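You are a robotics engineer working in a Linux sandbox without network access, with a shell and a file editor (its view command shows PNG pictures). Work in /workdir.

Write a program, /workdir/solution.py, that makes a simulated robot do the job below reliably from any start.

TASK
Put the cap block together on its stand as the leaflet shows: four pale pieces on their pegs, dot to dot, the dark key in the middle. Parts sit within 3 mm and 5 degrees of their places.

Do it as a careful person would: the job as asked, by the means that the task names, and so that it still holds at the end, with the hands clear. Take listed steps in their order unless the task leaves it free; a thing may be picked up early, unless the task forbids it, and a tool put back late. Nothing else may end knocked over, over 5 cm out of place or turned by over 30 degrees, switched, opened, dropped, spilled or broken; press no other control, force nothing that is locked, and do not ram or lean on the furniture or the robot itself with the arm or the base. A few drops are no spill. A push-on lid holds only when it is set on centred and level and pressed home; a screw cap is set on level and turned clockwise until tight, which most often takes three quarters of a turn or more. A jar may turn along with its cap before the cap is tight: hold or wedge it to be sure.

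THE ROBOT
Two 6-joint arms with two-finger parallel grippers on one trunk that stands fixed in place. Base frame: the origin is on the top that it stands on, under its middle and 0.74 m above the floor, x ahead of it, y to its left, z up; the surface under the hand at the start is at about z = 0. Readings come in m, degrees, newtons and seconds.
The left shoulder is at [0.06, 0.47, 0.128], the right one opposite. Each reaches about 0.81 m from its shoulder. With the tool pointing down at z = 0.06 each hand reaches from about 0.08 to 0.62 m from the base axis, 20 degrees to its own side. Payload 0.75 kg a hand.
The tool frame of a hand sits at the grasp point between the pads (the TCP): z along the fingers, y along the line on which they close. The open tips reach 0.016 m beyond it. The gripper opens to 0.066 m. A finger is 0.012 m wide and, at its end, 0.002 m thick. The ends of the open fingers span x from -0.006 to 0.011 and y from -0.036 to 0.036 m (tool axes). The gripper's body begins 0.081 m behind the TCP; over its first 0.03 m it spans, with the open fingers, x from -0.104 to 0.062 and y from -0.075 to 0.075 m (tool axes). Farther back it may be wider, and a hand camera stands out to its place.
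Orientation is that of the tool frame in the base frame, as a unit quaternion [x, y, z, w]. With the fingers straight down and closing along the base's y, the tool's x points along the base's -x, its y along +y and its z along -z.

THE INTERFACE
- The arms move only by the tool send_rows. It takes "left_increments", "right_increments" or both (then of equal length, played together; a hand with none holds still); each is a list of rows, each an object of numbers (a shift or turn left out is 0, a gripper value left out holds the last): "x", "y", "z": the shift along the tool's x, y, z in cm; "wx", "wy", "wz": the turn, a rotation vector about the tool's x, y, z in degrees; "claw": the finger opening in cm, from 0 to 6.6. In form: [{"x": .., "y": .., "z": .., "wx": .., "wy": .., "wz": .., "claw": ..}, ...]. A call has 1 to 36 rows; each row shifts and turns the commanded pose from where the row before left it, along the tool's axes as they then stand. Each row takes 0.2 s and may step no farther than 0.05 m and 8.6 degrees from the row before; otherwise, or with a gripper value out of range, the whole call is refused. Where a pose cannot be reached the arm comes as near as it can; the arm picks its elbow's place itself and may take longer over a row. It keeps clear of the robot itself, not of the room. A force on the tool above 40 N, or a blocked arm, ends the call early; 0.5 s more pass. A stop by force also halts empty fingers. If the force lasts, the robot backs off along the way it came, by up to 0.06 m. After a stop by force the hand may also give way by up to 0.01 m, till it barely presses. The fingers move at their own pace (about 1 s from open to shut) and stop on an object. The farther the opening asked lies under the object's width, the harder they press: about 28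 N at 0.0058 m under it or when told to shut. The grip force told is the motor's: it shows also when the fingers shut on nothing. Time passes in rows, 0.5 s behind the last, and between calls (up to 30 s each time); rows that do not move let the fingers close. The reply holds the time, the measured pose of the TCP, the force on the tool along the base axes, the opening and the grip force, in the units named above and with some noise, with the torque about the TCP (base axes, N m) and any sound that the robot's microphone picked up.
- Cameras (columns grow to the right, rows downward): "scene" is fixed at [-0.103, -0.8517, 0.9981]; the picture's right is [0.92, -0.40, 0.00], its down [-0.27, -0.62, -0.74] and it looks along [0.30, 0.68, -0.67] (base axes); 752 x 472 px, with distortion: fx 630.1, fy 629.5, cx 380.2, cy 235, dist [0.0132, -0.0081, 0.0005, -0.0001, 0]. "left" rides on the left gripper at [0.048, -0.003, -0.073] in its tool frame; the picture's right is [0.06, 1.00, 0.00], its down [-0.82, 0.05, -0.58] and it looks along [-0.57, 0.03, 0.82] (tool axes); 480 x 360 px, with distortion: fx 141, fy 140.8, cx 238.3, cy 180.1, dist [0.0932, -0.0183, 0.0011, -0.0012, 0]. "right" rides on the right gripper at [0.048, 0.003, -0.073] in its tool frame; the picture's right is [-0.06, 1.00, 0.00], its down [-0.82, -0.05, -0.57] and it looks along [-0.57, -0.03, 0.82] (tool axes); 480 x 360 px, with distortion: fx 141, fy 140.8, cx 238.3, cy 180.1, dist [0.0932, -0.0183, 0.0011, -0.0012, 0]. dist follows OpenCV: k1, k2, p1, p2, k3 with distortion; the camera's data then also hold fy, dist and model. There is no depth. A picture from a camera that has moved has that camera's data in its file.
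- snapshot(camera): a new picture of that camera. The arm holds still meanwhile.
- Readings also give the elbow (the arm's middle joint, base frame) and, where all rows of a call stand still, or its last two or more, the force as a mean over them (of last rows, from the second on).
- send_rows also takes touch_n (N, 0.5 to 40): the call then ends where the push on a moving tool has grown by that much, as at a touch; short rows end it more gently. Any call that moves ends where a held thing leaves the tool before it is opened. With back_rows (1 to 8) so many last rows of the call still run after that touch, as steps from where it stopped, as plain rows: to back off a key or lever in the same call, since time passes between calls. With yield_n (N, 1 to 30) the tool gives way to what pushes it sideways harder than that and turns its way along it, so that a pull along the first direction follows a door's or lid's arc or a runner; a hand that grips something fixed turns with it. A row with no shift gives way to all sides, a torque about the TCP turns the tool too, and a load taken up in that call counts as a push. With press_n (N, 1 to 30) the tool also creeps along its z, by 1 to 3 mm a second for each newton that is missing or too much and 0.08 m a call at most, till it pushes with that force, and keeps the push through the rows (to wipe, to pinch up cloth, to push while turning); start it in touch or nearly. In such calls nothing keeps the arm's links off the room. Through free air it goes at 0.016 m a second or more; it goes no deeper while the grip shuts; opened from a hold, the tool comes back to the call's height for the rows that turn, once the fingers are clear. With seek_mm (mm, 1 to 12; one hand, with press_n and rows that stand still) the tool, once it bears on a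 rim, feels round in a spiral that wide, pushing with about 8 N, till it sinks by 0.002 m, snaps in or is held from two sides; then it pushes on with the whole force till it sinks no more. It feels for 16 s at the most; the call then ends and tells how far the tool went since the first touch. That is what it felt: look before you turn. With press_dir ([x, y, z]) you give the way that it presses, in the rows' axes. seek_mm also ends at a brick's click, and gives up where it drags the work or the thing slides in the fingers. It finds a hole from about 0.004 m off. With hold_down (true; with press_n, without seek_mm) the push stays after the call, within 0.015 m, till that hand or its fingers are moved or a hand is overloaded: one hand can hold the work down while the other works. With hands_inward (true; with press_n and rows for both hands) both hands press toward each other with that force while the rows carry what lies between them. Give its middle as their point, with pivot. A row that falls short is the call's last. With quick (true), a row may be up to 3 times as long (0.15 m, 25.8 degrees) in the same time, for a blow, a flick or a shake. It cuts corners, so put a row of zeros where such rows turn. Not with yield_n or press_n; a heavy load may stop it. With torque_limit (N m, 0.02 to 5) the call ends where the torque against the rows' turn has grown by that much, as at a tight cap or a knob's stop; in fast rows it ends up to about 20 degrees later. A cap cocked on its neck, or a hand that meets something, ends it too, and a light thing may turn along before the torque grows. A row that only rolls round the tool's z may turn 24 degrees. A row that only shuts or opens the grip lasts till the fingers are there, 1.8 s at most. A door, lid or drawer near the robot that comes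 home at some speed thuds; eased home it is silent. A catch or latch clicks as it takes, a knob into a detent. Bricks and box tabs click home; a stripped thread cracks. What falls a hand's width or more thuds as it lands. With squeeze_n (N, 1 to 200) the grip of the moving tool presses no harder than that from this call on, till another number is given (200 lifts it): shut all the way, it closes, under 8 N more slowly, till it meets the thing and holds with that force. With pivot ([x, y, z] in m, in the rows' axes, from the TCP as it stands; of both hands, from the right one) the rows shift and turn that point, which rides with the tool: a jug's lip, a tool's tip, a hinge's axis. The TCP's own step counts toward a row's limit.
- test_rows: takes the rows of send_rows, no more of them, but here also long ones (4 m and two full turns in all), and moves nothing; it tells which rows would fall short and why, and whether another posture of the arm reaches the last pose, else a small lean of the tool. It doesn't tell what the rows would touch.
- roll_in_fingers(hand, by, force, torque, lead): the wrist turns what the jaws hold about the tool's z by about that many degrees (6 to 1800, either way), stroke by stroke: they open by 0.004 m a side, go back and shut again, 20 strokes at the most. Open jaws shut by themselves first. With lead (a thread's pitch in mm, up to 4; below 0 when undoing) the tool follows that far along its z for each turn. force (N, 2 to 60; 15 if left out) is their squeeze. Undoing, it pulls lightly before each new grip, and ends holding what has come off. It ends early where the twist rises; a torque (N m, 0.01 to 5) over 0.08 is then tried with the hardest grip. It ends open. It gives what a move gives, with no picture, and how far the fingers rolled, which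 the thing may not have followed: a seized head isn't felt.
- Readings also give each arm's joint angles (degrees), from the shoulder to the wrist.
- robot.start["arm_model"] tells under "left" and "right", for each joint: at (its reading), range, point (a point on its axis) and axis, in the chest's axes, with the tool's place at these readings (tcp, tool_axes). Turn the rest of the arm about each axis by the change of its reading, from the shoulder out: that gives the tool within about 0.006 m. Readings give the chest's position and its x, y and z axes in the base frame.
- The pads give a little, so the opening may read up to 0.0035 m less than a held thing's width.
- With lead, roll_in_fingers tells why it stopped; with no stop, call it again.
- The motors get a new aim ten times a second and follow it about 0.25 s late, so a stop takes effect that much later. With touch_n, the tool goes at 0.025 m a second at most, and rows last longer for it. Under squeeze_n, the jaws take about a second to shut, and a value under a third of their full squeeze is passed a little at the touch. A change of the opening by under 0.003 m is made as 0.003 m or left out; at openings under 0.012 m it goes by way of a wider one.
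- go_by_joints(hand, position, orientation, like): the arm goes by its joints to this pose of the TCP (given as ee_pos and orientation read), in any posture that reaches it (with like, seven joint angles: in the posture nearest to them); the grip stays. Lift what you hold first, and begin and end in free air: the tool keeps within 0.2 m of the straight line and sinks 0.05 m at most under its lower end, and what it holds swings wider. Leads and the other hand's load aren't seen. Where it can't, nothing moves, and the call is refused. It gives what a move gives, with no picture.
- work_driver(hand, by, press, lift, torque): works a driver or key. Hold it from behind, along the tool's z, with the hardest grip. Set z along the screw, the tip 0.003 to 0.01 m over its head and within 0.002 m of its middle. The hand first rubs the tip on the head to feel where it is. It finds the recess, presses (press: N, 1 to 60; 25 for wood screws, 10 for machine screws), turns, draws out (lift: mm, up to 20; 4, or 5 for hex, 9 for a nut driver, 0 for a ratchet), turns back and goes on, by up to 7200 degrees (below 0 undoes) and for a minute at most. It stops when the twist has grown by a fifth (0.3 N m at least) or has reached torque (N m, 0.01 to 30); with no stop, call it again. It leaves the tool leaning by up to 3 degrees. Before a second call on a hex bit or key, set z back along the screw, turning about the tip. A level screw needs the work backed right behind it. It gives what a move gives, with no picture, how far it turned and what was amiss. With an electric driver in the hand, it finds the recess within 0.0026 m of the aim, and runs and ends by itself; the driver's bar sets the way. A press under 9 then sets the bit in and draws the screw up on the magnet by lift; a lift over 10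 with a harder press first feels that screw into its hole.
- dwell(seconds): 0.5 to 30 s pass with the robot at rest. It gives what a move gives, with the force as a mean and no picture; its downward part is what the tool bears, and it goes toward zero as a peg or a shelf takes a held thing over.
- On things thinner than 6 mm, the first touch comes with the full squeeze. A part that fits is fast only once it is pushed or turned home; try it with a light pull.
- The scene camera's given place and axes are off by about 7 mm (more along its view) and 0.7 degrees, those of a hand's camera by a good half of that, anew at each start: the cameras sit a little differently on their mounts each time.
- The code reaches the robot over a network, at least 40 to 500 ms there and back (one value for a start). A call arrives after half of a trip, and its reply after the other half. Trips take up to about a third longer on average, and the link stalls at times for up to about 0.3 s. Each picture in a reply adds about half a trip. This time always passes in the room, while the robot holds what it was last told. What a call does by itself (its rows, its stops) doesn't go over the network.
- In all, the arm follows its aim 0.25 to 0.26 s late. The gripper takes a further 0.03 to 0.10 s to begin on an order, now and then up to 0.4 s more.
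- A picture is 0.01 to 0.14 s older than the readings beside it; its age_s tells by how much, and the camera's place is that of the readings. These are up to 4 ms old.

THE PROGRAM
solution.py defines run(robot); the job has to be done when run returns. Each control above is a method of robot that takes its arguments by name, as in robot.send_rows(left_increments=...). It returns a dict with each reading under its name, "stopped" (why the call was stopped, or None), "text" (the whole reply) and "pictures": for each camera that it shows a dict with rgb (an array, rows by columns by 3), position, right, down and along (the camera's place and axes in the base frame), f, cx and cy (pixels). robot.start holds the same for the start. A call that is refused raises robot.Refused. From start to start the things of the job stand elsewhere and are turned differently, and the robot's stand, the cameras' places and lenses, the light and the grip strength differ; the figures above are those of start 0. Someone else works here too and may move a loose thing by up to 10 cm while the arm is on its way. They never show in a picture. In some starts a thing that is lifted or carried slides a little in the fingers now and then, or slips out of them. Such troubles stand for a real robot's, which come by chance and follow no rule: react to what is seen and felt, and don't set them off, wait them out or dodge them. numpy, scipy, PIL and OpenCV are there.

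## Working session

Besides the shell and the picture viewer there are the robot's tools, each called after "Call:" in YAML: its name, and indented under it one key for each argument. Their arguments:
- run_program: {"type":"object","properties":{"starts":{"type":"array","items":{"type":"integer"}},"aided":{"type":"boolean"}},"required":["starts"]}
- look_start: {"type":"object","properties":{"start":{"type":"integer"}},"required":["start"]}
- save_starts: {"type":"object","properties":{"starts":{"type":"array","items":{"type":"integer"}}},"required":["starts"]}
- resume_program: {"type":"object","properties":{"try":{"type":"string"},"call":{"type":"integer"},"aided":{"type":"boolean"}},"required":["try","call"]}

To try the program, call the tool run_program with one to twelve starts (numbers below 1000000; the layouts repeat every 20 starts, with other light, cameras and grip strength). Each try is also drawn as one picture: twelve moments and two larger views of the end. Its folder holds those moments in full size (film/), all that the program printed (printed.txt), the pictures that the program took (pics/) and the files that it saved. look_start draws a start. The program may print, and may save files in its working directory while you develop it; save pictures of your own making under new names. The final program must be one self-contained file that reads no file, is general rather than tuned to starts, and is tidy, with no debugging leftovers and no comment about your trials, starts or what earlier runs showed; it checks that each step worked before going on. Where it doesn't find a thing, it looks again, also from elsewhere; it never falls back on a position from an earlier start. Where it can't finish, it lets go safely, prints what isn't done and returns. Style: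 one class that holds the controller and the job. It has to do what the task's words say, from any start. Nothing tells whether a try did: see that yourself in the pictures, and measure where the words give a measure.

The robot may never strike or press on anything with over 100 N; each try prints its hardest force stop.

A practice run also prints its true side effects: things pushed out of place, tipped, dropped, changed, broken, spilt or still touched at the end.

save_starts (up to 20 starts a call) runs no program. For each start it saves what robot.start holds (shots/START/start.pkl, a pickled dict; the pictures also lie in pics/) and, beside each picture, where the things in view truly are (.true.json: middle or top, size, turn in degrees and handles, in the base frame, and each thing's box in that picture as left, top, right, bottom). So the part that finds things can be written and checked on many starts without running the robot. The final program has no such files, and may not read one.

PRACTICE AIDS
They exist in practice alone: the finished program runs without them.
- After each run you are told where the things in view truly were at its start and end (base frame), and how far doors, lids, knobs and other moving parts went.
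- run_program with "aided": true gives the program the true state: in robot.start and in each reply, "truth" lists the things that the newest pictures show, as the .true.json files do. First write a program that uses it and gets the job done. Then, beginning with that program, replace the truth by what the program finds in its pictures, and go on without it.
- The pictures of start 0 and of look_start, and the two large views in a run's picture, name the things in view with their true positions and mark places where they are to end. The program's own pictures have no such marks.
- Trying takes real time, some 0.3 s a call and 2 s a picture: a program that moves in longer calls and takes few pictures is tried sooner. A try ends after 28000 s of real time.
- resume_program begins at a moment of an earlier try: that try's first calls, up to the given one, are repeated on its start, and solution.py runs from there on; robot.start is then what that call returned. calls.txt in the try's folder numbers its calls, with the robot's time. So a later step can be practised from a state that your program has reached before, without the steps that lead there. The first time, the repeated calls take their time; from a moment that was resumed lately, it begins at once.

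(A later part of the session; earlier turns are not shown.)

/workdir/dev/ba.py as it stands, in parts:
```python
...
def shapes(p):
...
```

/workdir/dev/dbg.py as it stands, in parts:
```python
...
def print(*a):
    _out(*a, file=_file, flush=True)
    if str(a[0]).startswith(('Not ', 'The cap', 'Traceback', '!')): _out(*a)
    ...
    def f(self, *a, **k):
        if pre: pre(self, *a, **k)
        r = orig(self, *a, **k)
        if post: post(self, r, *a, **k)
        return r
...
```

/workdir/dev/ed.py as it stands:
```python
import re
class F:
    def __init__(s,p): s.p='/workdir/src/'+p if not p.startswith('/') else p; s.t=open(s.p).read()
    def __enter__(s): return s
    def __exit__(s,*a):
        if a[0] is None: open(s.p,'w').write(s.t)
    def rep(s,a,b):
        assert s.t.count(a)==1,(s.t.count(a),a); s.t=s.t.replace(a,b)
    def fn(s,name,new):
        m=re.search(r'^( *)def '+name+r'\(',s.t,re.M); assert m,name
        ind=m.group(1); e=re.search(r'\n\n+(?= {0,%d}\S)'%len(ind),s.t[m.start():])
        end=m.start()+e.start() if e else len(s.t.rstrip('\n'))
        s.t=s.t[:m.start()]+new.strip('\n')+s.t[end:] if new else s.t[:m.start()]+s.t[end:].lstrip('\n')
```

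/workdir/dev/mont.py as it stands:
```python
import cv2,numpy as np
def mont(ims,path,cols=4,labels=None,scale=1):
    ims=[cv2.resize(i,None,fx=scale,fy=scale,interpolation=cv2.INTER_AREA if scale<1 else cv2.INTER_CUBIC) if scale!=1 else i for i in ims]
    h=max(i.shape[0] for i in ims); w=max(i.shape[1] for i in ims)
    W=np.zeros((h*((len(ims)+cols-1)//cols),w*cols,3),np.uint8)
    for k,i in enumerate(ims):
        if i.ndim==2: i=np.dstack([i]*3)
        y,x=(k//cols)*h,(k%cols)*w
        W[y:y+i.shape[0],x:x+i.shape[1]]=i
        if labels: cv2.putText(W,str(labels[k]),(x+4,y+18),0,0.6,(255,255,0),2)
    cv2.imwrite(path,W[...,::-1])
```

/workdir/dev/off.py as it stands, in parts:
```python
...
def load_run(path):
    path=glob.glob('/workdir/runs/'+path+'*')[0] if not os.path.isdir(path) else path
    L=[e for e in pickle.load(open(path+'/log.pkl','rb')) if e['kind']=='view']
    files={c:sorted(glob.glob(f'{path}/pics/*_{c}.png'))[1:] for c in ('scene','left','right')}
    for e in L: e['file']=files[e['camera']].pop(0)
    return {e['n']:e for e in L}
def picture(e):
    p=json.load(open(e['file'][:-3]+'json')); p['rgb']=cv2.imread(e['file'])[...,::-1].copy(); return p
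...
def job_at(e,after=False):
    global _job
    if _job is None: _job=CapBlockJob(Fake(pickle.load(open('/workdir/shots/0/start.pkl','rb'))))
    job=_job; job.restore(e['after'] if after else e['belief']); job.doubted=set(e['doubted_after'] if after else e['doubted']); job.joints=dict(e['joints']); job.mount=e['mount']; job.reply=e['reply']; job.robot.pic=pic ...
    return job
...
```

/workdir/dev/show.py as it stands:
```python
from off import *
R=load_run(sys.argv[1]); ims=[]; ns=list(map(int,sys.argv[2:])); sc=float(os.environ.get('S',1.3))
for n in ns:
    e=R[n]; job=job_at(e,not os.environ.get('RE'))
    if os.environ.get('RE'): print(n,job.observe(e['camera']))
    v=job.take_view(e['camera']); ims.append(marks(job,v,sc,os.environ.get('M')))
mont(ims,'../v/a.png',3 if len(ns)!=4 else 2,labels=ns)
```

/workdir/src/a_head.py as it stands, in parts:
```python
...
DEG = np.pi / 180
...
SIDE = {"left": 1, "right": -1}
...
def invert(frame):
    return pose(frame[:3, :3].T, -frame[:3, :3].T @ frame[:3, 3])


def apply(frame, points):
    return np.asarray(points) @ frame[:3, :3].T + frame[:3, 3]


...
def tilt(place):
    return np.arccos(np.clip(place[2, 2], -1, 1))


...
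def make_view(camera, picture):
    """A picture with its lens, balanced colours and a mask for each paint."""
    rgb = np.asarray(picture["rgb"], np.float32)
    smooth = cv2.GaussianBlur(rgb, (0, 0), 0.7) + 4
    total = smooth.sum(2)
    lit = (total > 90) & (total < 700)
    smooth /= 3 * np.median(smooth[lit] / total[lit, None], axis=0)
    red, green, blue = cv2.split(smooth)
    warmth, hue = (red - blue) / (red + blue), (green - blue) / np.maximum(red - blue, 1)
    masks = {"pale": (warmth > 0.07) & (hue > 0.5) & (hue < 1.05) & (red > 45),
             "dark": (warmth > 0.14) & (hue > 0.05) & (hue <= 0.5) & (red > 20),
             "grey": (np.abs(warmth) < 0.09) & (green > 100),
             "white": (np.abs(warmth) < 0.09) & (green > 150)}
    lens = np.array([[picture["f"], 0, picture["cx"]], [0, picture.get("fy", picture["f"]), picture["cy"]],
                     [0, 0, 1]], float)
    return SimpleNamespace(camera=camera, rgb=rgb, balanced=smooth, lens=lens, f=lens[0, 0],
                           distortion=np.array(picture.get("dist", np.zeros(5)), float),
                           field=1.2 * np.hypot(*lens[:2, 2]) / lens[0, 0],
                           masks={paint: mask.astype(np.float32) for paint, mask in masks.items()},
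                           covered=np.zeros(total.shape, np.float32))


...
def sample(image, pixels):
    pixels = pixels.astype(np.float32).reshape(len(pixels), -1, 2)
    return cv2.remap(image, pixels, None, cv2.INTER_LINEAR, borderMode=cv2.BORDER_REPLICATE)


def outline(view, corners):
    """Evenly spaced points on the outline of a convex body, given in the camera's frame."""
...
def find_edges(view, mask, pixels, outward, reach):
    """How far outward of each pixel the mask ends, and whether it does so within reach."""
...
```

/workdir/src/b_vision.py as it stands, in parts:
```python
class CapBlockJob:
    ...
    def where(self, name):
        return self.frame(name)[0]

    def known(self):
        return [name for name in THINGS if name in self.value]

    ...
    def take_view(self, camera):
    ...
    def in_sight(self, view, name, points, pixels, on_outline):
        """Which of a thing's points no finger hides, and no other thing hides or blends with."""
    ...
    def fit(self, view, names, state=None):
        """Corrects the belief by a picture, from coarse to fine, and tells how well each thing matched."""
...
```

View /workdir/v/a.png

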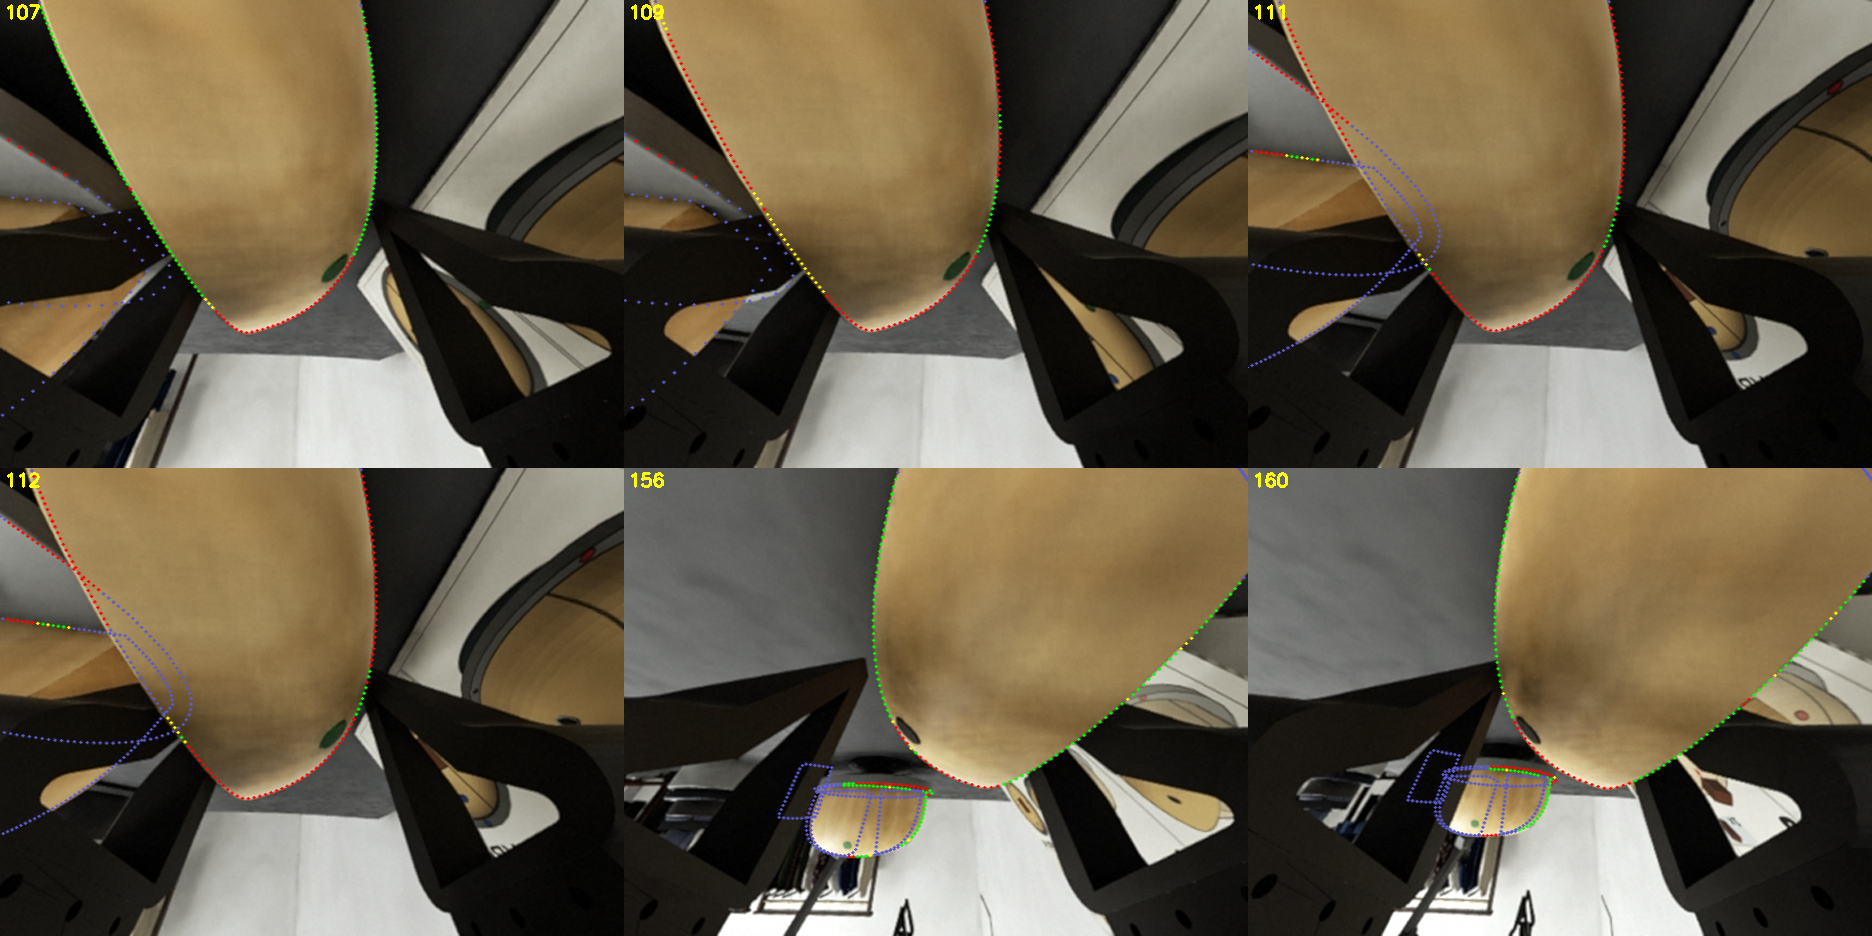

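```bash
cd /workdir; grep -h keyev runs/010_start30/printed.txt | tr -d '\n'; echo; for s in 27 28 29 32; do grep -h keyev runs/010_start$s/printed.txt | tr -d '\n' | sed 's/keyev//g' | cut -c1-500; echo; done; cd dev; export OMP_NUM_THREADS=1; cat > t18.py <<'E'
from off import *
for run in ('010_start27','010_start28','010_start29','010_start30','010_start31','010_start32','009_start22','009_start24'):
    R=load_run(run)
    for cam in ('left','right'):
        o=[]
        for e in [e for e in R.values() if e['camera']==cam][::2]:
            s=cv2.GaussianBlur(picture(e)['rgb'].astype(np.float32),(0,0),0.7)+4; t=s.sum(2); lit=(t>90)&(t<700); w=(s[...,0]-s[...,2])/(s[...,0]+s[...,2])
            o.append((np.median(w[lit]),np.median(w[lit&(np.abs(w)<0.1)]),np.median(t[lit])))
        o=np.array(o); print(run,cam,np.percentile(o[:,0],[0,50,100]).round(3),np.percentile(o[:,1],[0,50,100]).round(3),np.percentile(o[:,2],[0,50,100]).round())
E
python3 t18.py
```

```text
  keyev 3.5 79  keyev 3.0 172  keyev 3.2 172  keyev 11.6 172  keyev 12.1 172  keyev 9.3 173  keyev 22.0 173  keyev 24.6 173  keyev 23.7 173  keyev 23.5 173  keyev 19.8 173  keyev 19.7 173  keyev 26.4 173  keyev 28.2 173  keyev 32.0 173  keyev 37.8 173  keyev 34.9 173  keyev 46.0 173  keyev 52.8 173  keyev 75.6 173  keyev 78.6 173  keyev 82.1 173  keyev 88.0 173  keyev 87.3 173  keyev 85.0 173
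   2.4 39   4.6 38   5.6 38   7.0 38   6.0 38   2.9 38   1.3 38   1.6 -142   2.0 -142   3.6 -142   4.4 -142   8.5 -142   20.8 -142   25.4 -142   23.5 -141   20.9 -141   23.1 -141   23.0 -141   23.0 -141   24.5 -141   26.7 -141   33.4 -141   36.9 -141   39.8 -141   41.2 -141   42.2 -141   41.5 -141   72.8 -141   110.3 -141   169.8 -141   274.9 -141

   16.5 -106   16.1 -106   48.8 -106   50.2 -106   55.0 -106   54.9 -106   50.4 -107   50.4 -107   53.6 -107   56.8 -107   62.5 -107   76.6 -107   77.1 -107   77.0 -107   83.3 -107   81.2 -107   84.7 -107   80.3 -107   88.6 -107   91.5 -107   87.9 -107   92.0 -107   88.9 -107   88.9 -107   89.0 -107   90.3 -107   90.3 -107   96.8 -107   111.7 -107   111.4 -107   111.4 -107   127.8 -107   154.9 -107   208.6 -107   295.7 -107

   1.3 -38   8.6 -38   11.4 -38   6.9 -38   10.3 -38   14.5 -38   19.7 -38   18.7 -38   16.8 -38   14.5 -38   12.5 -38   12.1 -38   12.5 -38   5.1 -38   0.6 -38   2.0 142   0.8 -38   2.0 54   3.1 -146   1.4 33   17.0 -38   19.3 -38   17.2 -38   14.3 -38   16.4 -38   22.0 -38   30.3 -38   40.2 -38   51.1 -38   59.7 -38   64.2 -38   68.4 -38   69.7 -38   73.0 -38   82.4 -38   86.7 -38   87.3 -38   85.0 -38   85.7 -38   88.0 -38   89.4 -38   86.1 -38   86.9 -38   87.4 -38   112.8 -38   142.2 -38   

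   3.2 68   8.8 67   11.2 68   10.9 68   33.3 68   28.4 68   32.0 68   73.1 68   77.8 68   79.5 68   82.7 68   85.6 68   86.6 68   87.3 68   116.6 68   153.7 68   198.6 68   277.6 68

010_start27 left [0.039 0.048 0.124] [0.036 0.043 0.049] [198. 230. 468.]
010_start27 right [-0.004  0.005  0.052] [-0.006  0.003  0.013] [217. 262. 435.]
010_start28 left [0.016 0.018 0.046] [0.011 0.015 0.022] [199. 249. 365.]
010_start28 right [-0.005  0.003  0.221] [-0.009 -0.003  0.008] [203. 237. 368.]
010_start29 left [-0.031 -0.018  0.112] [-0.033 -0.028 -0.017] [209. 237. 409.]
010_start29 right [-0.023 -0.017  0.069] [-0.027 -0.024 -0.004] [234. 282. 380.]
010_start30 left [0.017 0.026 0.065] [0.013 0.018 0.03 ] [202. 232. 443.]
010_start30 right [-0.03  -0.016  0.123] [-0.032 -0.027 -0.011] [219. 265. 429.]
010_start31 left [0.006 0.038 0.278] [0.003 0.01  0.034] [237. 328. 438.]
010_start31 right [0.003 0.005 0.018] [0.002 0.004 0.01 ] [205. 231. 344.]
010_start32 left [-0.05  -0.04  -0.005] [-0.051 -0.047 -0.037] [221. 253. 448.]
010_start32 right [-0.021 -0.009  0.013] [-0.022 -0.013 -0.004] [215. 253. 328.]
009_start22 left [0.003 0.014 0.228] [-0.002  0.007  0.035] [217. 249. 520.]
009_start22 right [-0.022 -0.011  0.01 ] [-0.023 -0.014 -0.001] [194. 249. 358.]
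009_start24 left [-0.022 -0.003  0.028] [-0.021 -0.012  0.017] [201. 225. 410.]
009_start24 right [-0.022 -0.006  0.017] [-0.023 -0.015 -0.005] [232. 266. 359.]
```

```bash
cd /workdir; grep -n -E "PLAN|PICK|INSERT|LETGO|FEEL|STOP|FIND|found|ROUTE|NUDGE|PRESSKEY|keyev" runs/010_start30/printed.txt | tail -32 | cut -c1-170; awk '/PLAN key/{f=1} f' runs/010_start30/printed.txt | head -32 | cut -c1-200
```

```text
187:  keyev 85.0 173
196:FIND key
199:  found key [409.77  83.3   45.5 ] [-1.07 -2.68 -6.86] up [ 0.05 -0.02  1.  ] None free
208:PLAN brow  [291.66 256.79  43.44] ('left', 'toolz', array([ 0.,  0., -1.]), 'toolx', array([-1.,  0.,  0.]), 'at', array([-55.,   0.,  47.]), False)
222:PICK brow True
235:INSERT brow True
240:LETGO brow blk [ 0.36 -0.41  0.47] [ 0.09  0.12 -0.15] misfit 0.97
241:PLAN nape  [ 228.23 -293.73   42.89] ('right', 'toolz', array([ 0.24,  0.  , -0.97]), 'toolx', array([ 0.97, -0.  ,  0.24]), 'at', array([53.,  0., 47.]), False)
259:PICK nape True
272:  STOP stopped in row 3 (right hand): it sank and bears again, or is held from two sides; the commanded pose is now t
274:  #158 FEEL t 393.5 nape blk [-1.08  0.1   1.47] [ 0.84 -1.06  0.21]
277:INSERT nape True
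284:LETGO nape blk [-0.63 -0.06  0.06] [ 0.09 -0.3   0.33] misfit 1.27
285:PLAN green side  [235.67 -98.73  42.98] ('right', 'toolz', array([ 0.,  0., -1.]), 'toolx', array([ 1., -0.,  0.]), 'at', array([15., 51., 50.]), (array([ 0.18, -0.04
303:PICK green side True
313:LETGO green side blk [-142.7  -154.02  -49.67] [  0.02   0.02 135.02] misfit 291.37
314:PLAN green side  [140.05 -80.59  43.  ] ('left', 'toolz', array([ 0.,  0., -1.]), 'toolx', array([ 1., -0.,  0.]), 'at', array([ 0., 51., 50.]), False)
332:PICK green side True
347:INSERT green side True
352:LETGO green side blk [-0.58  1.2   0.2 ] [ 0.21  0.06 -0.15] misfit 1.59
353:PLAN black side  [448.5  314.67  43.01] ('left', 'toolz', array([ 0.,  0., -1.]), 'toolx', array([-1.,  0.,  0.]), 'at', array([  0., -51.,  50.]), (array([ 0.18, -0.
367:PICK black side True
377:LETGO black side blk [-140.37  -48.53  -49.69] [ -0.01   0.03 -44.87] misfit 197.46
378:PLAN black side  [141.9  -79.23  42.98] ('right', 'toolz', array([ 0.,  0., -1.]), 'toolx', array([-1.,  0.,  0.]), 'at', array([  0., -51.,  50.]), False)
395:PICK black side True
410:INSERT black side True
417:LETGO black side blk [-0.37 -0.84  0.43] [-0.09  0.07  0.02] misfit 1.07
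418:PLAN key  [407.23  83.52  43.73] ('left', 'toolz', array([ 0.,  0., -1.]), 'toolx', array([ 1., -0.,  0.]), 'at', array([ 0.,  0., 80.]), False)
439:PICK key True
462:INSERT key True
467:LETGO key blk [-0.1  -0.01  0.66] [-0.02 -0.2   0.08] misfit 0.85
476:PRESSKEY True
PLAN key  [407.23  83.52  43.73] ('left', 'toolz', array([ 0.,  0., -1.]), 'toolx', array([ 1., -0.,  0.]), 'at', array([ 0.,  0., 80.]), False)
  route 26 top 0.300 cpu 0.2
  #271 t619 drive r   at [ 277.01 -469.37  306.11] miss [-2.99  0.63  6.11] [ 0.31 -1.57  0.31] F[ 3. -0.  2.]  
  route 24 top 0.305 cpu 0.2
  #273 t628 drive l   at [402.53  85.84 128.21] miss [-1.56  1.11 -3.22] [ 0.56  0.09 -0.04] F[-4.  5. -1.]  
  refit green side True 39 50
 #274 see left {'st': '12/29', 'br': '11/11', 'na': '3/3', 'gr': '40/50', 'ke': '80/81'} ['gr', 'ke']  
  #275 t630 drive l   at [404.89  84.29 117.44] miss [-0.33 -0.27 -1.14] [ 0.6   0.19 -0.13] F[-1.  2.  2.]  
  refit green side True 40 51
 #276 see left {'st': '12/26', 'br': '12/12', 'na': '2/3', 'gr': '39/51', 'ke': '78/86'} ['gr', 'ke']  
  #277 t632 drive l   at [407.03  84.53 102.14] miss [1.14 0.24 1.47] [-0.14 -0.27 -0.05] F[ 1. -0.  2.]  
  refit green side True 43 53
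 #278 see left {'st': '11/24', 'br': '13/13', 'na': '2/3', 'gr': '43/53', 'ke': '84/95'} ['gr', 'ke']  
  #279 t634 drive l   at [407.59  83.97  80.12] miss [ 1.16 -0.02 -0.08] [-0.36 -0.14  0.06] F[ 1. -1.  2.]  
  refit key True 80 115
 #280 see left {'st': '13/19', 'na': '0/2', 'gr': '42/48', 'ke': '78/115'} ['gr', 'ke', 'st']  
  #281 fingers left 0 0.0484 33.1
 #282 see left {'st': '6/17', 'gr': '41/48', 'ke': '102/118'} ['gr', 'ke']  grip [ 0.3  -0.3  78.55] [ 1.61 -0.82  0.67] w0.0484 
  #283 t638 drive l T at [418.59  84.3   83.29] miss [-0.7   0.8  -2.44] [0.33 0.4  0.11] F[-2.  2. -1.]  
  #284 t640 drive l   at [418.95  84.5  102.18] miss [-0.33  1.01 -7.56] [0.59 0.61 0.14] F[-0. -0. -5.]  
 #285 see left {'st': '9/13', 'br': '10/10', 'gr': '39/43', 'ke': '102/118'} ['gr', 'ke']  grip [ 0.23 -0.3  78.55] [ 1.36 -0.77  0.71] w0.0484 
PICK key True
  route 12 top 0.254 cpu 1.2
  #286 t645 drive l   at [280.93  23.09 238.02] miss [-1.05  1.84  0.38] [ 0.13 -0.12  0.07] F[-2.  5. -4.]  key blk [ -0.88   2.03 109.7 ] [ 0.13 -0.12  0.07]
  refit key True 89 118
 #287 see left {'st': '0/51', 'na': '23/23', 'gr': '44/44', 'bl': '33/37', 'ke': '89/118'} ['bl', 'gr', 'ke', 'na']  grip [ 0.39 -0.29 78.51] [ 1.36 -0.56  0.78] w0.0484 key blk [ -2.14   1.07 108.49]
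  #288 t647 drive l   at [281.01  20.38 228.88] miss [-1.12 -0.85 -1.72] [-0.07  0.23 -0.19] F[  5. -10.   3.]  key blk [ -1.44  -0.94 100.6 ] [-0.07  0.23 -0.19]
  refit key True 87 118
 #289 see left {'st': '0/48', 'na': '24/24', 'gr': '44/44', 'bl': '36/38', 'ke': '87/118'} ['bl', 'gr', 'ke', 'na']  grip [ 0.46 -0.34 78.43] [ 1.33 -0.43  0.9 ] w0.0484 key blk [ -1.47  -1.33 100.54]
  #290 t649 drive l   at [282.94  20.72 219.27] miss [ 0.73 -0.45 -2.25] [0.45 0.35 0.14] F[  5. -10.   4.]  key blk [ 0.25  0.16 91.08] [0.45 0.35 0.14]
  #291 t650 drive l   at [284.25  20.92 220.33] miss [ 2.04 -0.25 -1.19] [ 0.23 -0.11  0.24] F[ 5. -9.  2.]  key blk [ 2.2   0.07 92.13] [ 0.23 -0.11  0.24]
  #292 t652 drive l   at [279.97  19.82 221.58] miss [-2.24 -1.35  0.06] [-0.35  0.1  -0.35] F[  5. -10.   3.]  key blk [-2.39 -1.82 93.38] [-0.35  0.11 -0.35]
```

```bash
cd /workdir; sed -n 186,207p runs/010_start30/printed.txt | cut -c1-200; cd dev; export OMP_NUM_THREADS=1; python3 show.py 010_start30 $(sed -n 186,207p ../runs/010_start30/printed.txt | grep see | sed 's/ #\([0-9]*\).*/\1/' | head -6)
```

```text
  found brow [292.23 256.48  43.43] [0.   0.   5.19] up [-0.  0.  1.] None 
  keyev 85.0 173
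 #95 see left {'st': '13/14', 'gr': '9/11', 'ke': '21/23'} ['br', 'ke']  
  route 10 top 0.223 cpu 0.1
  #96 t286 drive l   at [291.44 256.79 221.5 ] miss [ 0.09 -0.5  -1.45] [0.05 0.16 0.  ] F[-2.  0.  0.]  
  refit key False 19 34
 #97 see left {'st': '32/37', 'br': '63/64', 'gr': '1/4', 'bl': '48/48', 'ke': '17/34'} ['bl', 'br', 'st'] ('DOUBT', {'key'}) 
  route 11 top 0.211 cpu 0.4
  #98 t293 drive l   at [206.39 214.8  159.54] miss [-0.54  0.1  -0.24] [ 0.04  0.5  -0.09] F[0. 0. 2.]  
 #99 see left {'st': '50/63', 'br': '82/82', 'na': '34/35', 'gr': '36/41', 'bl': '36/36'} ['bl', 'br', 'gr', 'na', 'st'] ('DOUBT', {'key'}) 
FIND key
  route 14 top 0.257 cpu 0.1
  #100 t299 drive l   at [405.42  86.73 244.82] miss [-0.4  -0.95 -4.4 ] [0.71 0.21 0.2 ] F[-6.  6. -4.]  
  found key [409.77  83.3   45.5 ] [-1.07 -2.68 -6.86] up [ 0.05 -0.02  1.  ] None free
 #101 see left {'st': '94/99', 'na': '8/8', 'gr': '65/69', 'bl': '31/31'} ['bl', 'gr', 'ke', 'st']  
  route 2 top 0.235 cpu 0.0
  #102 t303 drive l   at [410.1   83.4  219.79] miss [ 1.13 -0.79 -5.24] [ 0.55  0.26 -0.  ] F[ 7. -7.  3.]  
 #103 see left {'st': '96/105', 'na': '6/6', 'gr': '50/54', 'bl': '13/13', 'ke': '53/57'} ['gr', 'ke', 'st']  
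  route 9 top 0.211 cpu 0.1
  #104 t307 drive l   at [320.52  50.61 160.96] miss [-0.81  1.37 -0.11] [-0.06  0.31 -0.04] F[ 1. -4. -0.]  
  refit key True 42 66
 #105 see left {'st': '98/102', 'na': '51/51', 'gr': '43/44', 'ke': '42/67'} ['gr', 'ke', 'na', 'st']  
```

View /workdir/v/a.png

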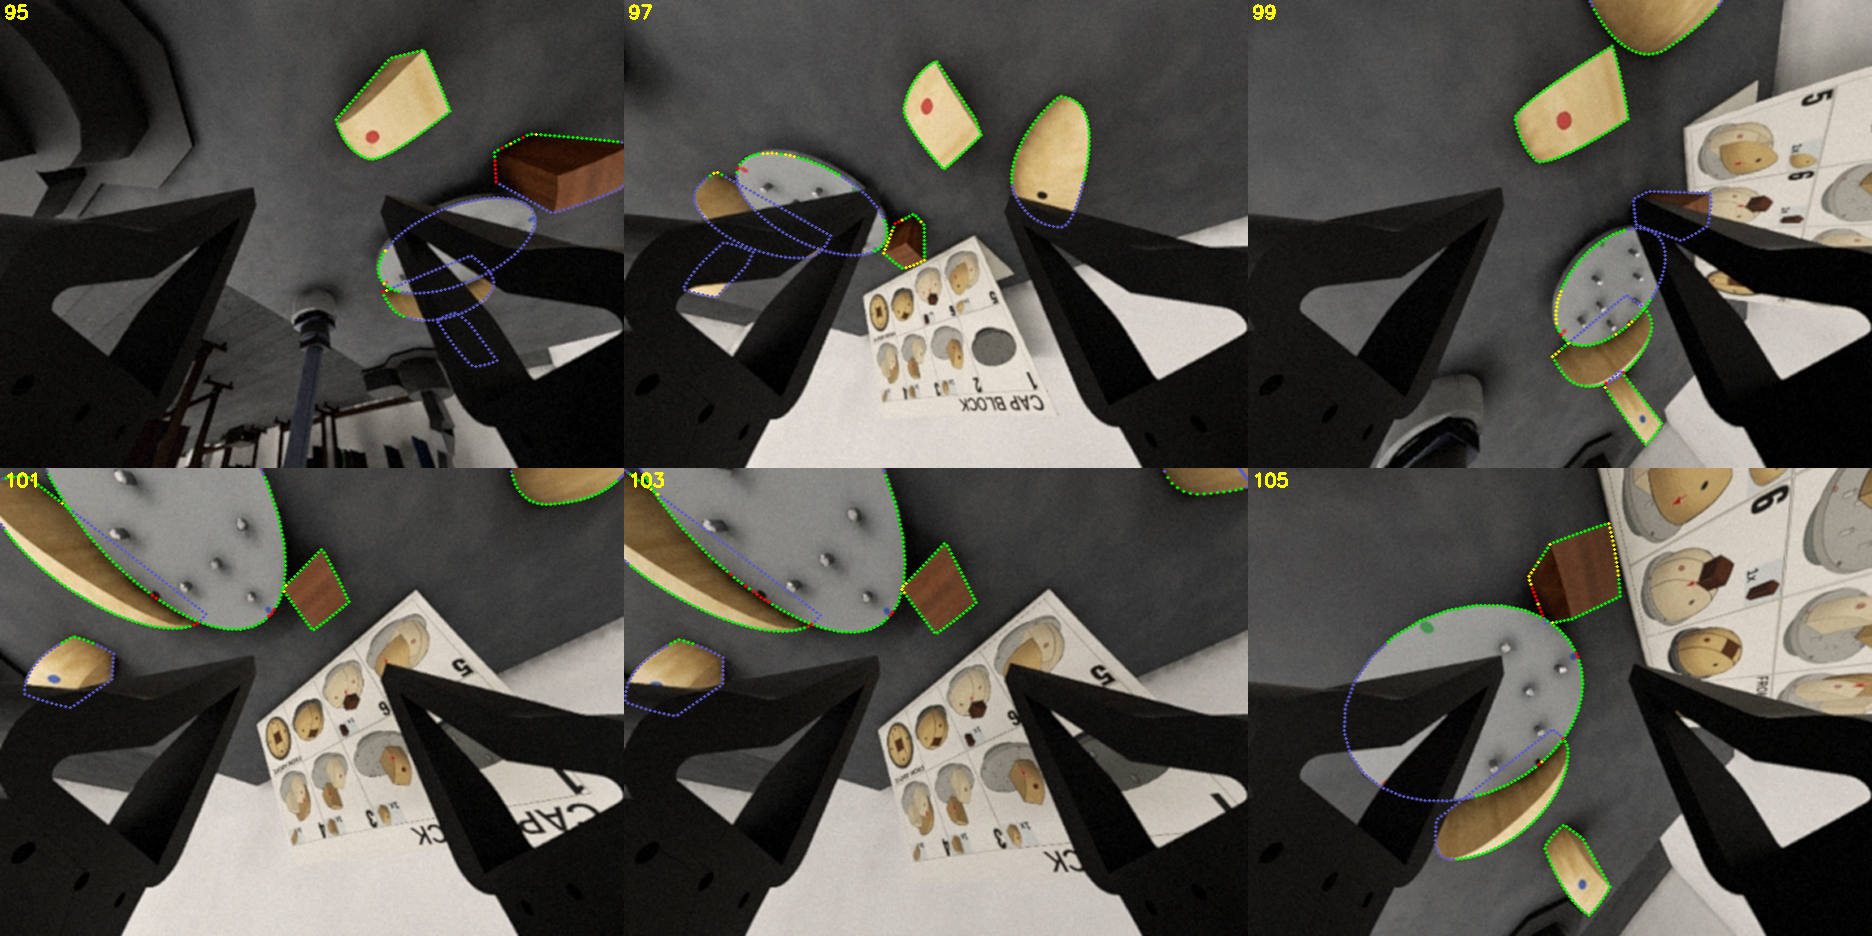

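```bash
cd /workdir/src; export OMP_NUM_THREADS=1; PYTHONPATH=../dev python3 - <<'E'
from ed import F
with F('a_head.py') as f:
    f.rep('''    lit = (total > 90) & (total < 700)
    smooth /= 3 * np.median(smooth[lit] / total[lit, None], axis=0)
''','''    neutral = (total > 90) & (total < 700) & (np.abs(smooth[..., 0] - smooth[..., 2]) < 0.067 * total)
    smooth /= 3 * np.median(smooth[neutral] / total[neutral, None], axis=0)
''')
E
cd ../dev; cat > t18.py <<'E'
from off import *
for run in ('010_start30','010_start27','010_start29','010_start31'):
    R=load_run(run); es=[e for e in R.values() if e['camera'] in SIDE][12:70:3]
    for g in (1,1.5,2.2):
        out={}
        for e in es:
            job=job_at(e,True); v=job.take_view(e['camera']); v.rgb=np.float32(255*(v.rgb/255)**g)
            for n,m in job.fit(v,[n for n in job.known() if n not in job.doubted]).items():
                if m.misses: out.setdefault(job.shapes[n].paint,[]).append(np.concatenate(m.misses))
        print(run,g,{p:(len(x:=np.concatenate(o)),float(np.median(x).round(2)),float(np.log1p((x/0.4)**2).mean().round(3)),float(np.log1p(((x-np.median(x))/0.4)**2).mean().round(3))) for p,o in out.items()})
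E
python3 t18.py
```

```text
010_start30 1 {'grey': (767, 0.02, 0.272, 0.27), 'pale': (2632, -0.01, 0.267, 0.266), 'dark': (452, -0.02, 0.703, 0.7)}
010_start30 1.5 {'grey': (768, -0.04, 0.26, 0.248), 'pale': (2609, -0.07, 0.25, 0.227), 'dark': (368, -0.05, 0.685, 0.674)}
010_start30 2.2 {'grey': (765, -0.11, 0.338, 0.278), 'pale': (2480, -0.13, 0.346, 0.279), 'dark': (301, -0.06, 0.83, 0.812)}
010_start27 1 {'grey': (821, -0.03, 0.354, 0.349), 'pale': (3507, -0.0, 0.314, 0.314), 'dark': (214, -0.02, 0.44, 0.437)}
010_start27 1.5 {'grey': (819, -0.07, 0.341, 0.32), 'pale': (3486, -0.05, 0.334, 0.326), 'dark': (162, 0.03, 0.381, 0.38)}
010_start27 2.2 {'grey': (817, -0.09, 0.363, 0.326), 'pale': (3307, -0.1, 0.384, 0.353), 'dark': (87, 0.12, 0.554, 0.51)}
010_start29 1 {'grey': (715, 0.0, 0.55, 0.55), 'pale': (3739, -0.0, 0.309, 0.309), 'dark': (286, -0.02, 0.696, 0.697)}
010_start29 1.5 {'grey': (715, -0.03, 0.525, 0.519), 'pale': (3732, -0.05, 0.307, 0.3), 'dark': (231, -0.0, 0.696, 0.697)}
010_start29 2.2 {'grey': (711, -0.07, 0.534, 0.508), 'pale': (3624, -0.09, 0.343, 0.315), 'dark': (165, 0.07, 0.807, 0.795)}
010_start31 1 {'grey': (798, -0.01, 0.324, 0.323), 'pale': (3053, 0.0, 0.319, 0.319), 'dark': (183, -0.05, 0.546, 0.545)}
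010_start31 1.5 {'grey': (801, -0.04, 0.328, 0.319), 'pale': (3010, -0.05, 0.306, 0.296), 'dark': (181, 0.05, 0.516, 0.505)}
010_start31 2.2 {'grey': (798, -0.08, 0.344, 0.318), 'pale': (2869, -0.11, 0.351, 0.303), 'dark': (144, 0.12, 0.508, 0.45)}
```

```bash
cd /workdir/dev; export OMP_NUM_THREADS=1; cat > t18.py <<'E'
from off import *
rows=[]
for run in ('010_start27','010_start28','010_start29','010_start31','010_start32','009_start21','009_start23','010_start30'):
    R=load_run(run); es=[e for e in R.values() if e['camera'] in SIDE and 'key' in e['after'][0] and e['after'][1]['key'] is None][10:]
    if run=='010_start30': es=[e for e in es if e['n']<97]
    for e in es:
        job=job_at(e,True)
        if 'key' in job.doubted or tilt(job.where('key'))>DEG: continue
        v=job.take_view(e['camera']); C=job.where(v.camera+' camera'); K=job.where('key'); loc=invert(C)@K
        l=outline(v,apply(loc,job.shapes['key'].corners))
        if not l: continue
        use=l.inside&job.in_sight(v,'key',apply(C,l.points),l.pixels,True)
        t,f=find_edges(v,v.masks['dark'],l.pixels,l.outward,3); use&=f
        P=apply(invert(loc),l.points); mm=t*l.points[:,2]/l.scale*1000
        out=sample(v.rgb,l.pixels+3*l.outward)[:,0].mean(1); inn=sample(v.rgb,l.pixels-3*l.outward)[:,0].mean(1)
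        rows+=list(np.c_[P*1000,t,mm,l.points[:,2],out,inn][use])
A=np.array(rows); print(len(A))
def rep(name,m):
    for a,b in ((0,0.12),(0.12,0.2),(0.2,0.5)):
        k=m&(A[:,5]>a)&(A[:,5]<=b)
        if k.sum()>10: print(f'   {name} d{a}: n{k.sum()} px {np.median(A[k,3]):.2f}±{A[k,3].std():.2f} mm {np.median(A[k,4]):.2f}',end=' |')
    print()
x,y,z=A[:,:3].T
rep('bottom',z<0.5); rep('vert lo',(z>0.5)&(z<40)); rep('vert hi',(z>40)&(z<75)); rep('top +x',(z>75)&(x>22)); rep('top -x',(z>75)&(x<-22)); rep('top y',(z>75)&(abs(x)<22)&(abs(y)>23)); rep('top in',(z>75)&(abs(x)<22)&(abs(y)<23))
for a,b in ((0,25),(25,50),(50,80),(80,120),(120,255)): rep(f'out {a}',(A[:,6]>a)&(A[:,6]<=b))
for a,b in ((0,20),(20,40),(40,70),(70,255)): rep(f'in {a}',(A[:,7]>a)&(A[:,7]<=b))
E
python3 t18.py
```

```text
9716
   bottom d0: n67 px 0.03±0.98 mm 0.02 |   bottom d0.12: n703 px -0.12±1.07 mm -0.12 |   bottom d0.2: n766 px -0.03±0.94 mm -0.06 |
   vert lo d0: n136 px -0.20±0.36 mm -0.13 |   vert lo d0.12: n434 px -0.10±0.56 mm -0.10 |   vert lo d0.2: n812 px -0.14±0.64 mm -0.28 |
   vert hi d0: n391 px -0.15±0.34 mm -0.09 |   vert hi d0.12: n561 px -0.15±0.62 mm -0.15 |   vert hi d0.2: n865 px -0.21±0.65 mm -0.39 |
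   top +x d0: n544 px -0.14±0.34 mm -0.09 |   top +x d0.12: n583 px -0.12±0.79 mm -0.13 |   top +x d0.2: n397 px -0.17±0.92 mm -0.27 |
   top -x d0: n458 px -0.20±0.61 mm -0.13 |   top -x d0.12: n430 px -0.19±0.50 mm -0.18 |   top -x d0.2: n397 px -0.18±0.86 mm -0.33 |
   top y d0: n1088 px -0.03±0.53 mm -0.02 |   top y d0.12: n584 px -0.03±0.72 mm -0.03 |   top y d0.2: n430 px -0.06±0.78 mm -0.11 |
   top in d0.12: n21 px 0.11±0.90 mm 0.11 |
   out 0 d0: n316 px -0.01±0.65 mm -0.01 |   out 0 d0.12: n546 px -0.07±1.19 mm -0.07 |   out 0 d0.2: n335 px -0.02±0.75 mm -0.03 |
   out 25 d0: n836 px -0.14±0.43 mm -0.09 |   out 25 d0.12: n1100 px -0.12±0.61 mm -0.12 |   out 25 d0.2: n1171 px -0.07±0.72 mm -0.12 |
   out 50 d0: n1323 px -0.09±0.42 mm -0.06 |   out 50 d0.12: n1079 px -0.11±0.50 mm -0.10 |   out 50 d0.2: n1112 px -0.16±0.68 mm -0.34 |
   out 80 d0: n129 px -0.13±0.89 mm -0.08 |   out 80 d0.12: n305 px -0.15±0.97 mm -0.15 |   out 80 d0.2: n488 px -0.19±1.01 mm -0.34 |
   out 120 d0: n80 px -0.05±0.93 mm -0.03 |   out 120 d0.12: n286 px -0.16±0.87 mm -0.17 |   out 120 d0.2: n569 px -0.22±0.93 mm -0.38 |
   in 0 d0: n121 px -0.18±0.35 mm -0.11 |   in 0 d0.12: n523 px -0.10±1.16 mm -0.11 |   in 0 d0.2: n817 px -0.09±0.86 mm -0.17 |
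   in 20 d0: n623 px -0.16±0.51 mm -0.09 |   in 20 d0.12: n948 px -0.14±0.62 mm -0.14 |   in 20 d0.2: n1300 px -0.18±0.66 mm -0.34 |
   in 40 d0: n1230 px -0.08±0.56 mm -0.05 |   in 40 d0.12: n770 px -0.10±0.55 mm -0.10 |   in 40 d0.2: n648 px -0.17±0.77 mm -0.32 |
   in 70 d0: n710 px -0.08±0.45 mm -0.05 |   in 70 d0.12: n1075 px -0.09±0.79 mm -0.10 |   in 70 d0.2: n910 px -0.10±0.90 mm -0.17 |
```

```bash
cd /workdir; grep -n -E "PLAN|PICK|INSERT|LETGO|FEEL|STOP|FIND|found|ROUTE|NUDGE|PRESSKEY|TEXT" runs/010_start28/printed.txt | cut -c1-150 | sed -n 6,60p; awk '/PICK black side True/{c++} c>=1' runs/010_start28/printed.txt | awk '/PLAN black/{c++} c>=0' | grep -B22 "INSERT black side False" | cut -c1-250
```

```text
55:FIND black side
114:  found black side [281.78 277.62  42.99] [  -0.      0.   -149.94] up [ 0. -0.  1.] None 
124:PLAN brow  [328.81 141.42  43.51] ('right', 'toolz', array([ 0.5 ,  0.  , -0.87]), 'toolx', array([-0.87,  0.  , -0.5 ]), 'at', array([-55.,   0.,
130:  found brow [414.07 161.54  43.36] [-0.   -0.   44.61] up [ 0. -0.  1.] None 
134:PICK brow False
135:PLAN brow  [414.07 161.54  43.36] ('left', 'toolz', array([ 0.5 ,  0.  , -0.87]), 'toolx', array([ 0.87, -0.  ,  0.5 ]), 'at', array([-55.,   0., 
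157:PICK brow True
170:INSERT brow True
176:LETGO brow blk [-0.5   0.21 -0.03] [ 0.03  0.05 -0.1 ] misfit 0.61
177:PLAN nape  [ 380.46 -360.05   42.7 ] ('right', 'toolz', array([ 0.,  0., -1.]), 'toolx', array([-1.,  0.,  0.]), 'at', array([53.,  0., 47.]), Fal
193:PICK nape True
203:  STOP stopped in row 3 (right hand): it sank and bears again, or is held from two sides; the commanded pose is now t
204:  TEXT the right tool went since the first touch: [-0.0029, -0.0019, -0.015]
205:  #117 FEEL t 293.3 nape blk [-0.34  0.35  2.16] [ 2.45 -1.75  0.04]
210:INSERT nape True
215:LETGO nape blk [-0.52  0.31  0.31] [-0.08  0.18 -0.01] misfit 0.76
216:PLAN green side  [ 277.56 -239.01   43.14] ('right', 'toolz', array([ 0.,  0., -1.]), 'toolx', array([ 1., -0.,  0.]), 'at', array([ 0., 51., 50.]
231:PICK green side True
242:  STOP stopped in row 3 (right hand): it sank and bears again, or is held from two sides; the commanded pose is now t
243:  TEXT the right tool went since the first touch: [0.0, -0.0039, -0.0154]
244:  #148 FEEL t 348.1 green side blk [ 0.74 -0.99  0.96] [ 2.14 -0.81  0.12]
246:INSERT green side True
254:LETGO green side blk [-0.49  1.03 -0.31] [ 0.07  0.11 -0.23] misfit 1.53
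255:PLAN black side  [281.17 277.26  42.95] ('left', 'toolz', array([ 0.,  0., -1.]), 'toolx', array([ 1., -0.,  0.]), 'at', array([  0., -51.,  50.])
272:PICK black side True
274:  STOP stopped in row 23 (left hand): the held thing left the tool; the commanded pose is now the measured one
275:  #169 t389 drive l   at [235.11 106.68 102.96] miss [57.11 64.41 23.03] [-3.6   2.61 53.27] F[-1.  0.  6.] STOPPED 
278:FIND black side
281:  found black side [261.3  131.46  43.01] [  0.     0.   100.26] up [0. 0. 1.] None 
295:PLAN black side  [261.23 131.15  43.05] ('left', 'toolz', array([ 0.,  0., -1.]), 'toolx', array([-1.,  0.,  0.]), 'at', array([  0., -51.,  50.])
309:PICK black side True
321:LETGO black side blk [-152.37  134.39  -49.84] [  -0.01    0.06 -134.5 ] misfit 293.85
322:PLAN black side  [140.11   0.03  42.98] ('right', 'toolz', array([ 0.,  0., -1.]), 'toolx', array([ 1., -0.,  0.]), 'at', array([  0., -51.,  50.]
340:PICK black side True
357:INSERT black side False
368:LETGO black side blk [   8.58 -102.02  -50.06] [0.06 0.03 0.25] misfit 114.32
369:PLAN black side  [ 300.25 -238.24   43.03] ('right', 'toolz', array([ 0.,  0., -1.]), 'toolx', array([-1.,  0.,  0.]), 'at', array([  0., -51.,  5
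384:PICK black side True
398:  STOP stopped in row 3 (right hand): it sank and bears again, or is held from two sides; the commanded pose is now t
399:  TEXT the right tool went since the first touch: [-0.001, -0.0008, -0.0142]
400:  #254 FEEL t 551.9 black side blk [1.05 0.38 1.71] [ 2.03 -0.99  0.09]
403:INSERT black side True
410:LETGO black side blk [ 0.15 -0.05  0.14] [ 0.09  0.07 -0.1 ] misfit 0.4
411:PLAN key  [408.31  32.67  43.59] ('right', 'toolz', array([-0.24,  0.  , -0.97]), 'toolx', array([ 0.97, -0.  , -0.24]), 'at', array([ 0.,  0., 80
429:PICK key True
442:INSERT key True
447:LETGO key blk [-0.17  0.12  0.4 ] [-0.1  -0.01 -0.2 ] misfit 0.62
456:PRESSKEY True
 #208 see right {'st': '16/20', 'br': '3/3', 'bl': '189/190'} ['bl', 'st']  
  #209 fingers right 0 0.0507 32.7
 #210 see right {'st': '5/20', 'br': '2/3', 'bl': '187/190'} ['bl']  grip [  0.17 -50.57  48.82] [-0.38  0.38  0.19] w0.0507 
  #211 t478 drive r   at [140.21  -1.84  72.26] miss [-0.74 -1.34 -6.41] [-0.84 -0.02 -0.03] F[-0.  0. -6.]  
 #212 see right {'st': '4/38', 'br': '28/29', 'bl': '181/187'} ['bl', 'br']  grip [  0.32 -49.85  49.75] [-1.42 -0.15  1.02] w0.0498 
PICK black side True
  route 18 top 0.228 cpu 3.2
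  #213 t489 drive r   at [ 291.8  -156.86  141.6 ] miss [ 0.44 -1.15  1.82] [ 0.27 -0.35  0.08] F[-3. -4. -4.]  black side blk [  0.76 -22.91  41.81] [ 0.27 -0.35  0.08]
 #214 see right {'gr': '10/10', 'bl': '109/121'} ['bl']  grip [  0.59 -49.88  49.64] [-1.71  0.28  1.14] w0.0498 black side blk [  0.71 -22.22  42.56] [ 0.67 -0.7  -0.17]
  #215 t491 drive r   at [ 291.29 -139.23  130.49] miss [-0.46 -0.46  0.83] [ 0.26  0.24 -0.14] F[-2. -3. -2.]  black side blk [-0.68 -5.24 30.82] [ 0.26  0.25 -0.14]
  refit black side True 78 111
 #216 see right {'gr': '0/10', 'bl': '78/111'} ['bl']  grip [  0.56 -49.89  49.75] [-1.66  0.27  1.2 ] w0.0498 black side blk [-1.65 -4.63 30.85] [ 0.25  0.34 -0.25]
  #217 t494 drive r   at [ 292.42 -133.63  121.81] miss [0.66 1.16 1.05] [ 0.24 -0.32 -0.09] F[ 0.  0. -0.]  black side blk [ 0.92  0.37 22.04] [ 0.24 -0.31 -0.09]
  #218 t495 drive r   at [ 291.83 -134.76  120.41] miss [ 0.07  0.03 -0.36] [-0.11 -0.07  0.13] F[ 0.  0. -0.]  black side blk [ 0.13 -1.06 20.65] [-0.1  -0.07  0.13]
  refit black side True 66 107
 #219 see right {'br': '0/1', 'bl': '66/107'} ['bl']  grip [  0.56 -49.89  49.84] [-1.56  0.23  1.23] w0.0498 black side blk [-1.23 -0.77 20.66] [-0.2   0.21  0.07]
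  #220 t498 drive r T at [ 292.32 -134.4   106.75] miss [ 0.55 -0.1   0.9 ] [ 0.04 -0.11  0.13] F[1. 0. 0.]  black side blk [ 0.65 -0.56  6.89] [ 0.04 -0.11  0.13]
  #221 t499 drive r T at [ 292.31 -133.54   99.43] miss [0.53 0.26 0.58] [ 0.06  0.14 -0.16] F[1. 0. 0.]  black side blk [ 0.41  0.32 -0.42] [ 0.06  0.14 -0.16]
  refit black side False 48 96
 #222 see right {'st': '0/9', 'br': '0/7', 'bl': '47/96'} []  grip [  0.57 -49.86  49.85] [-1.55  0.23  1.24] w0.0498 black side blk [ 0.05 -0.11  0.28] [ 0.09  0.17 -0.21]
  refit black side False 52 96
 #223 see right {'st': '0/6', 'br': '0/7', 'bl': '51/96'} []  grip [  0.57 -49.87  49.84] [-1.55  0.23  1.24] w0.0498 black side blk [ 0.77 -0.36  0.43] [ 0.11  0.11 -0.31]
INSERT black side False
```

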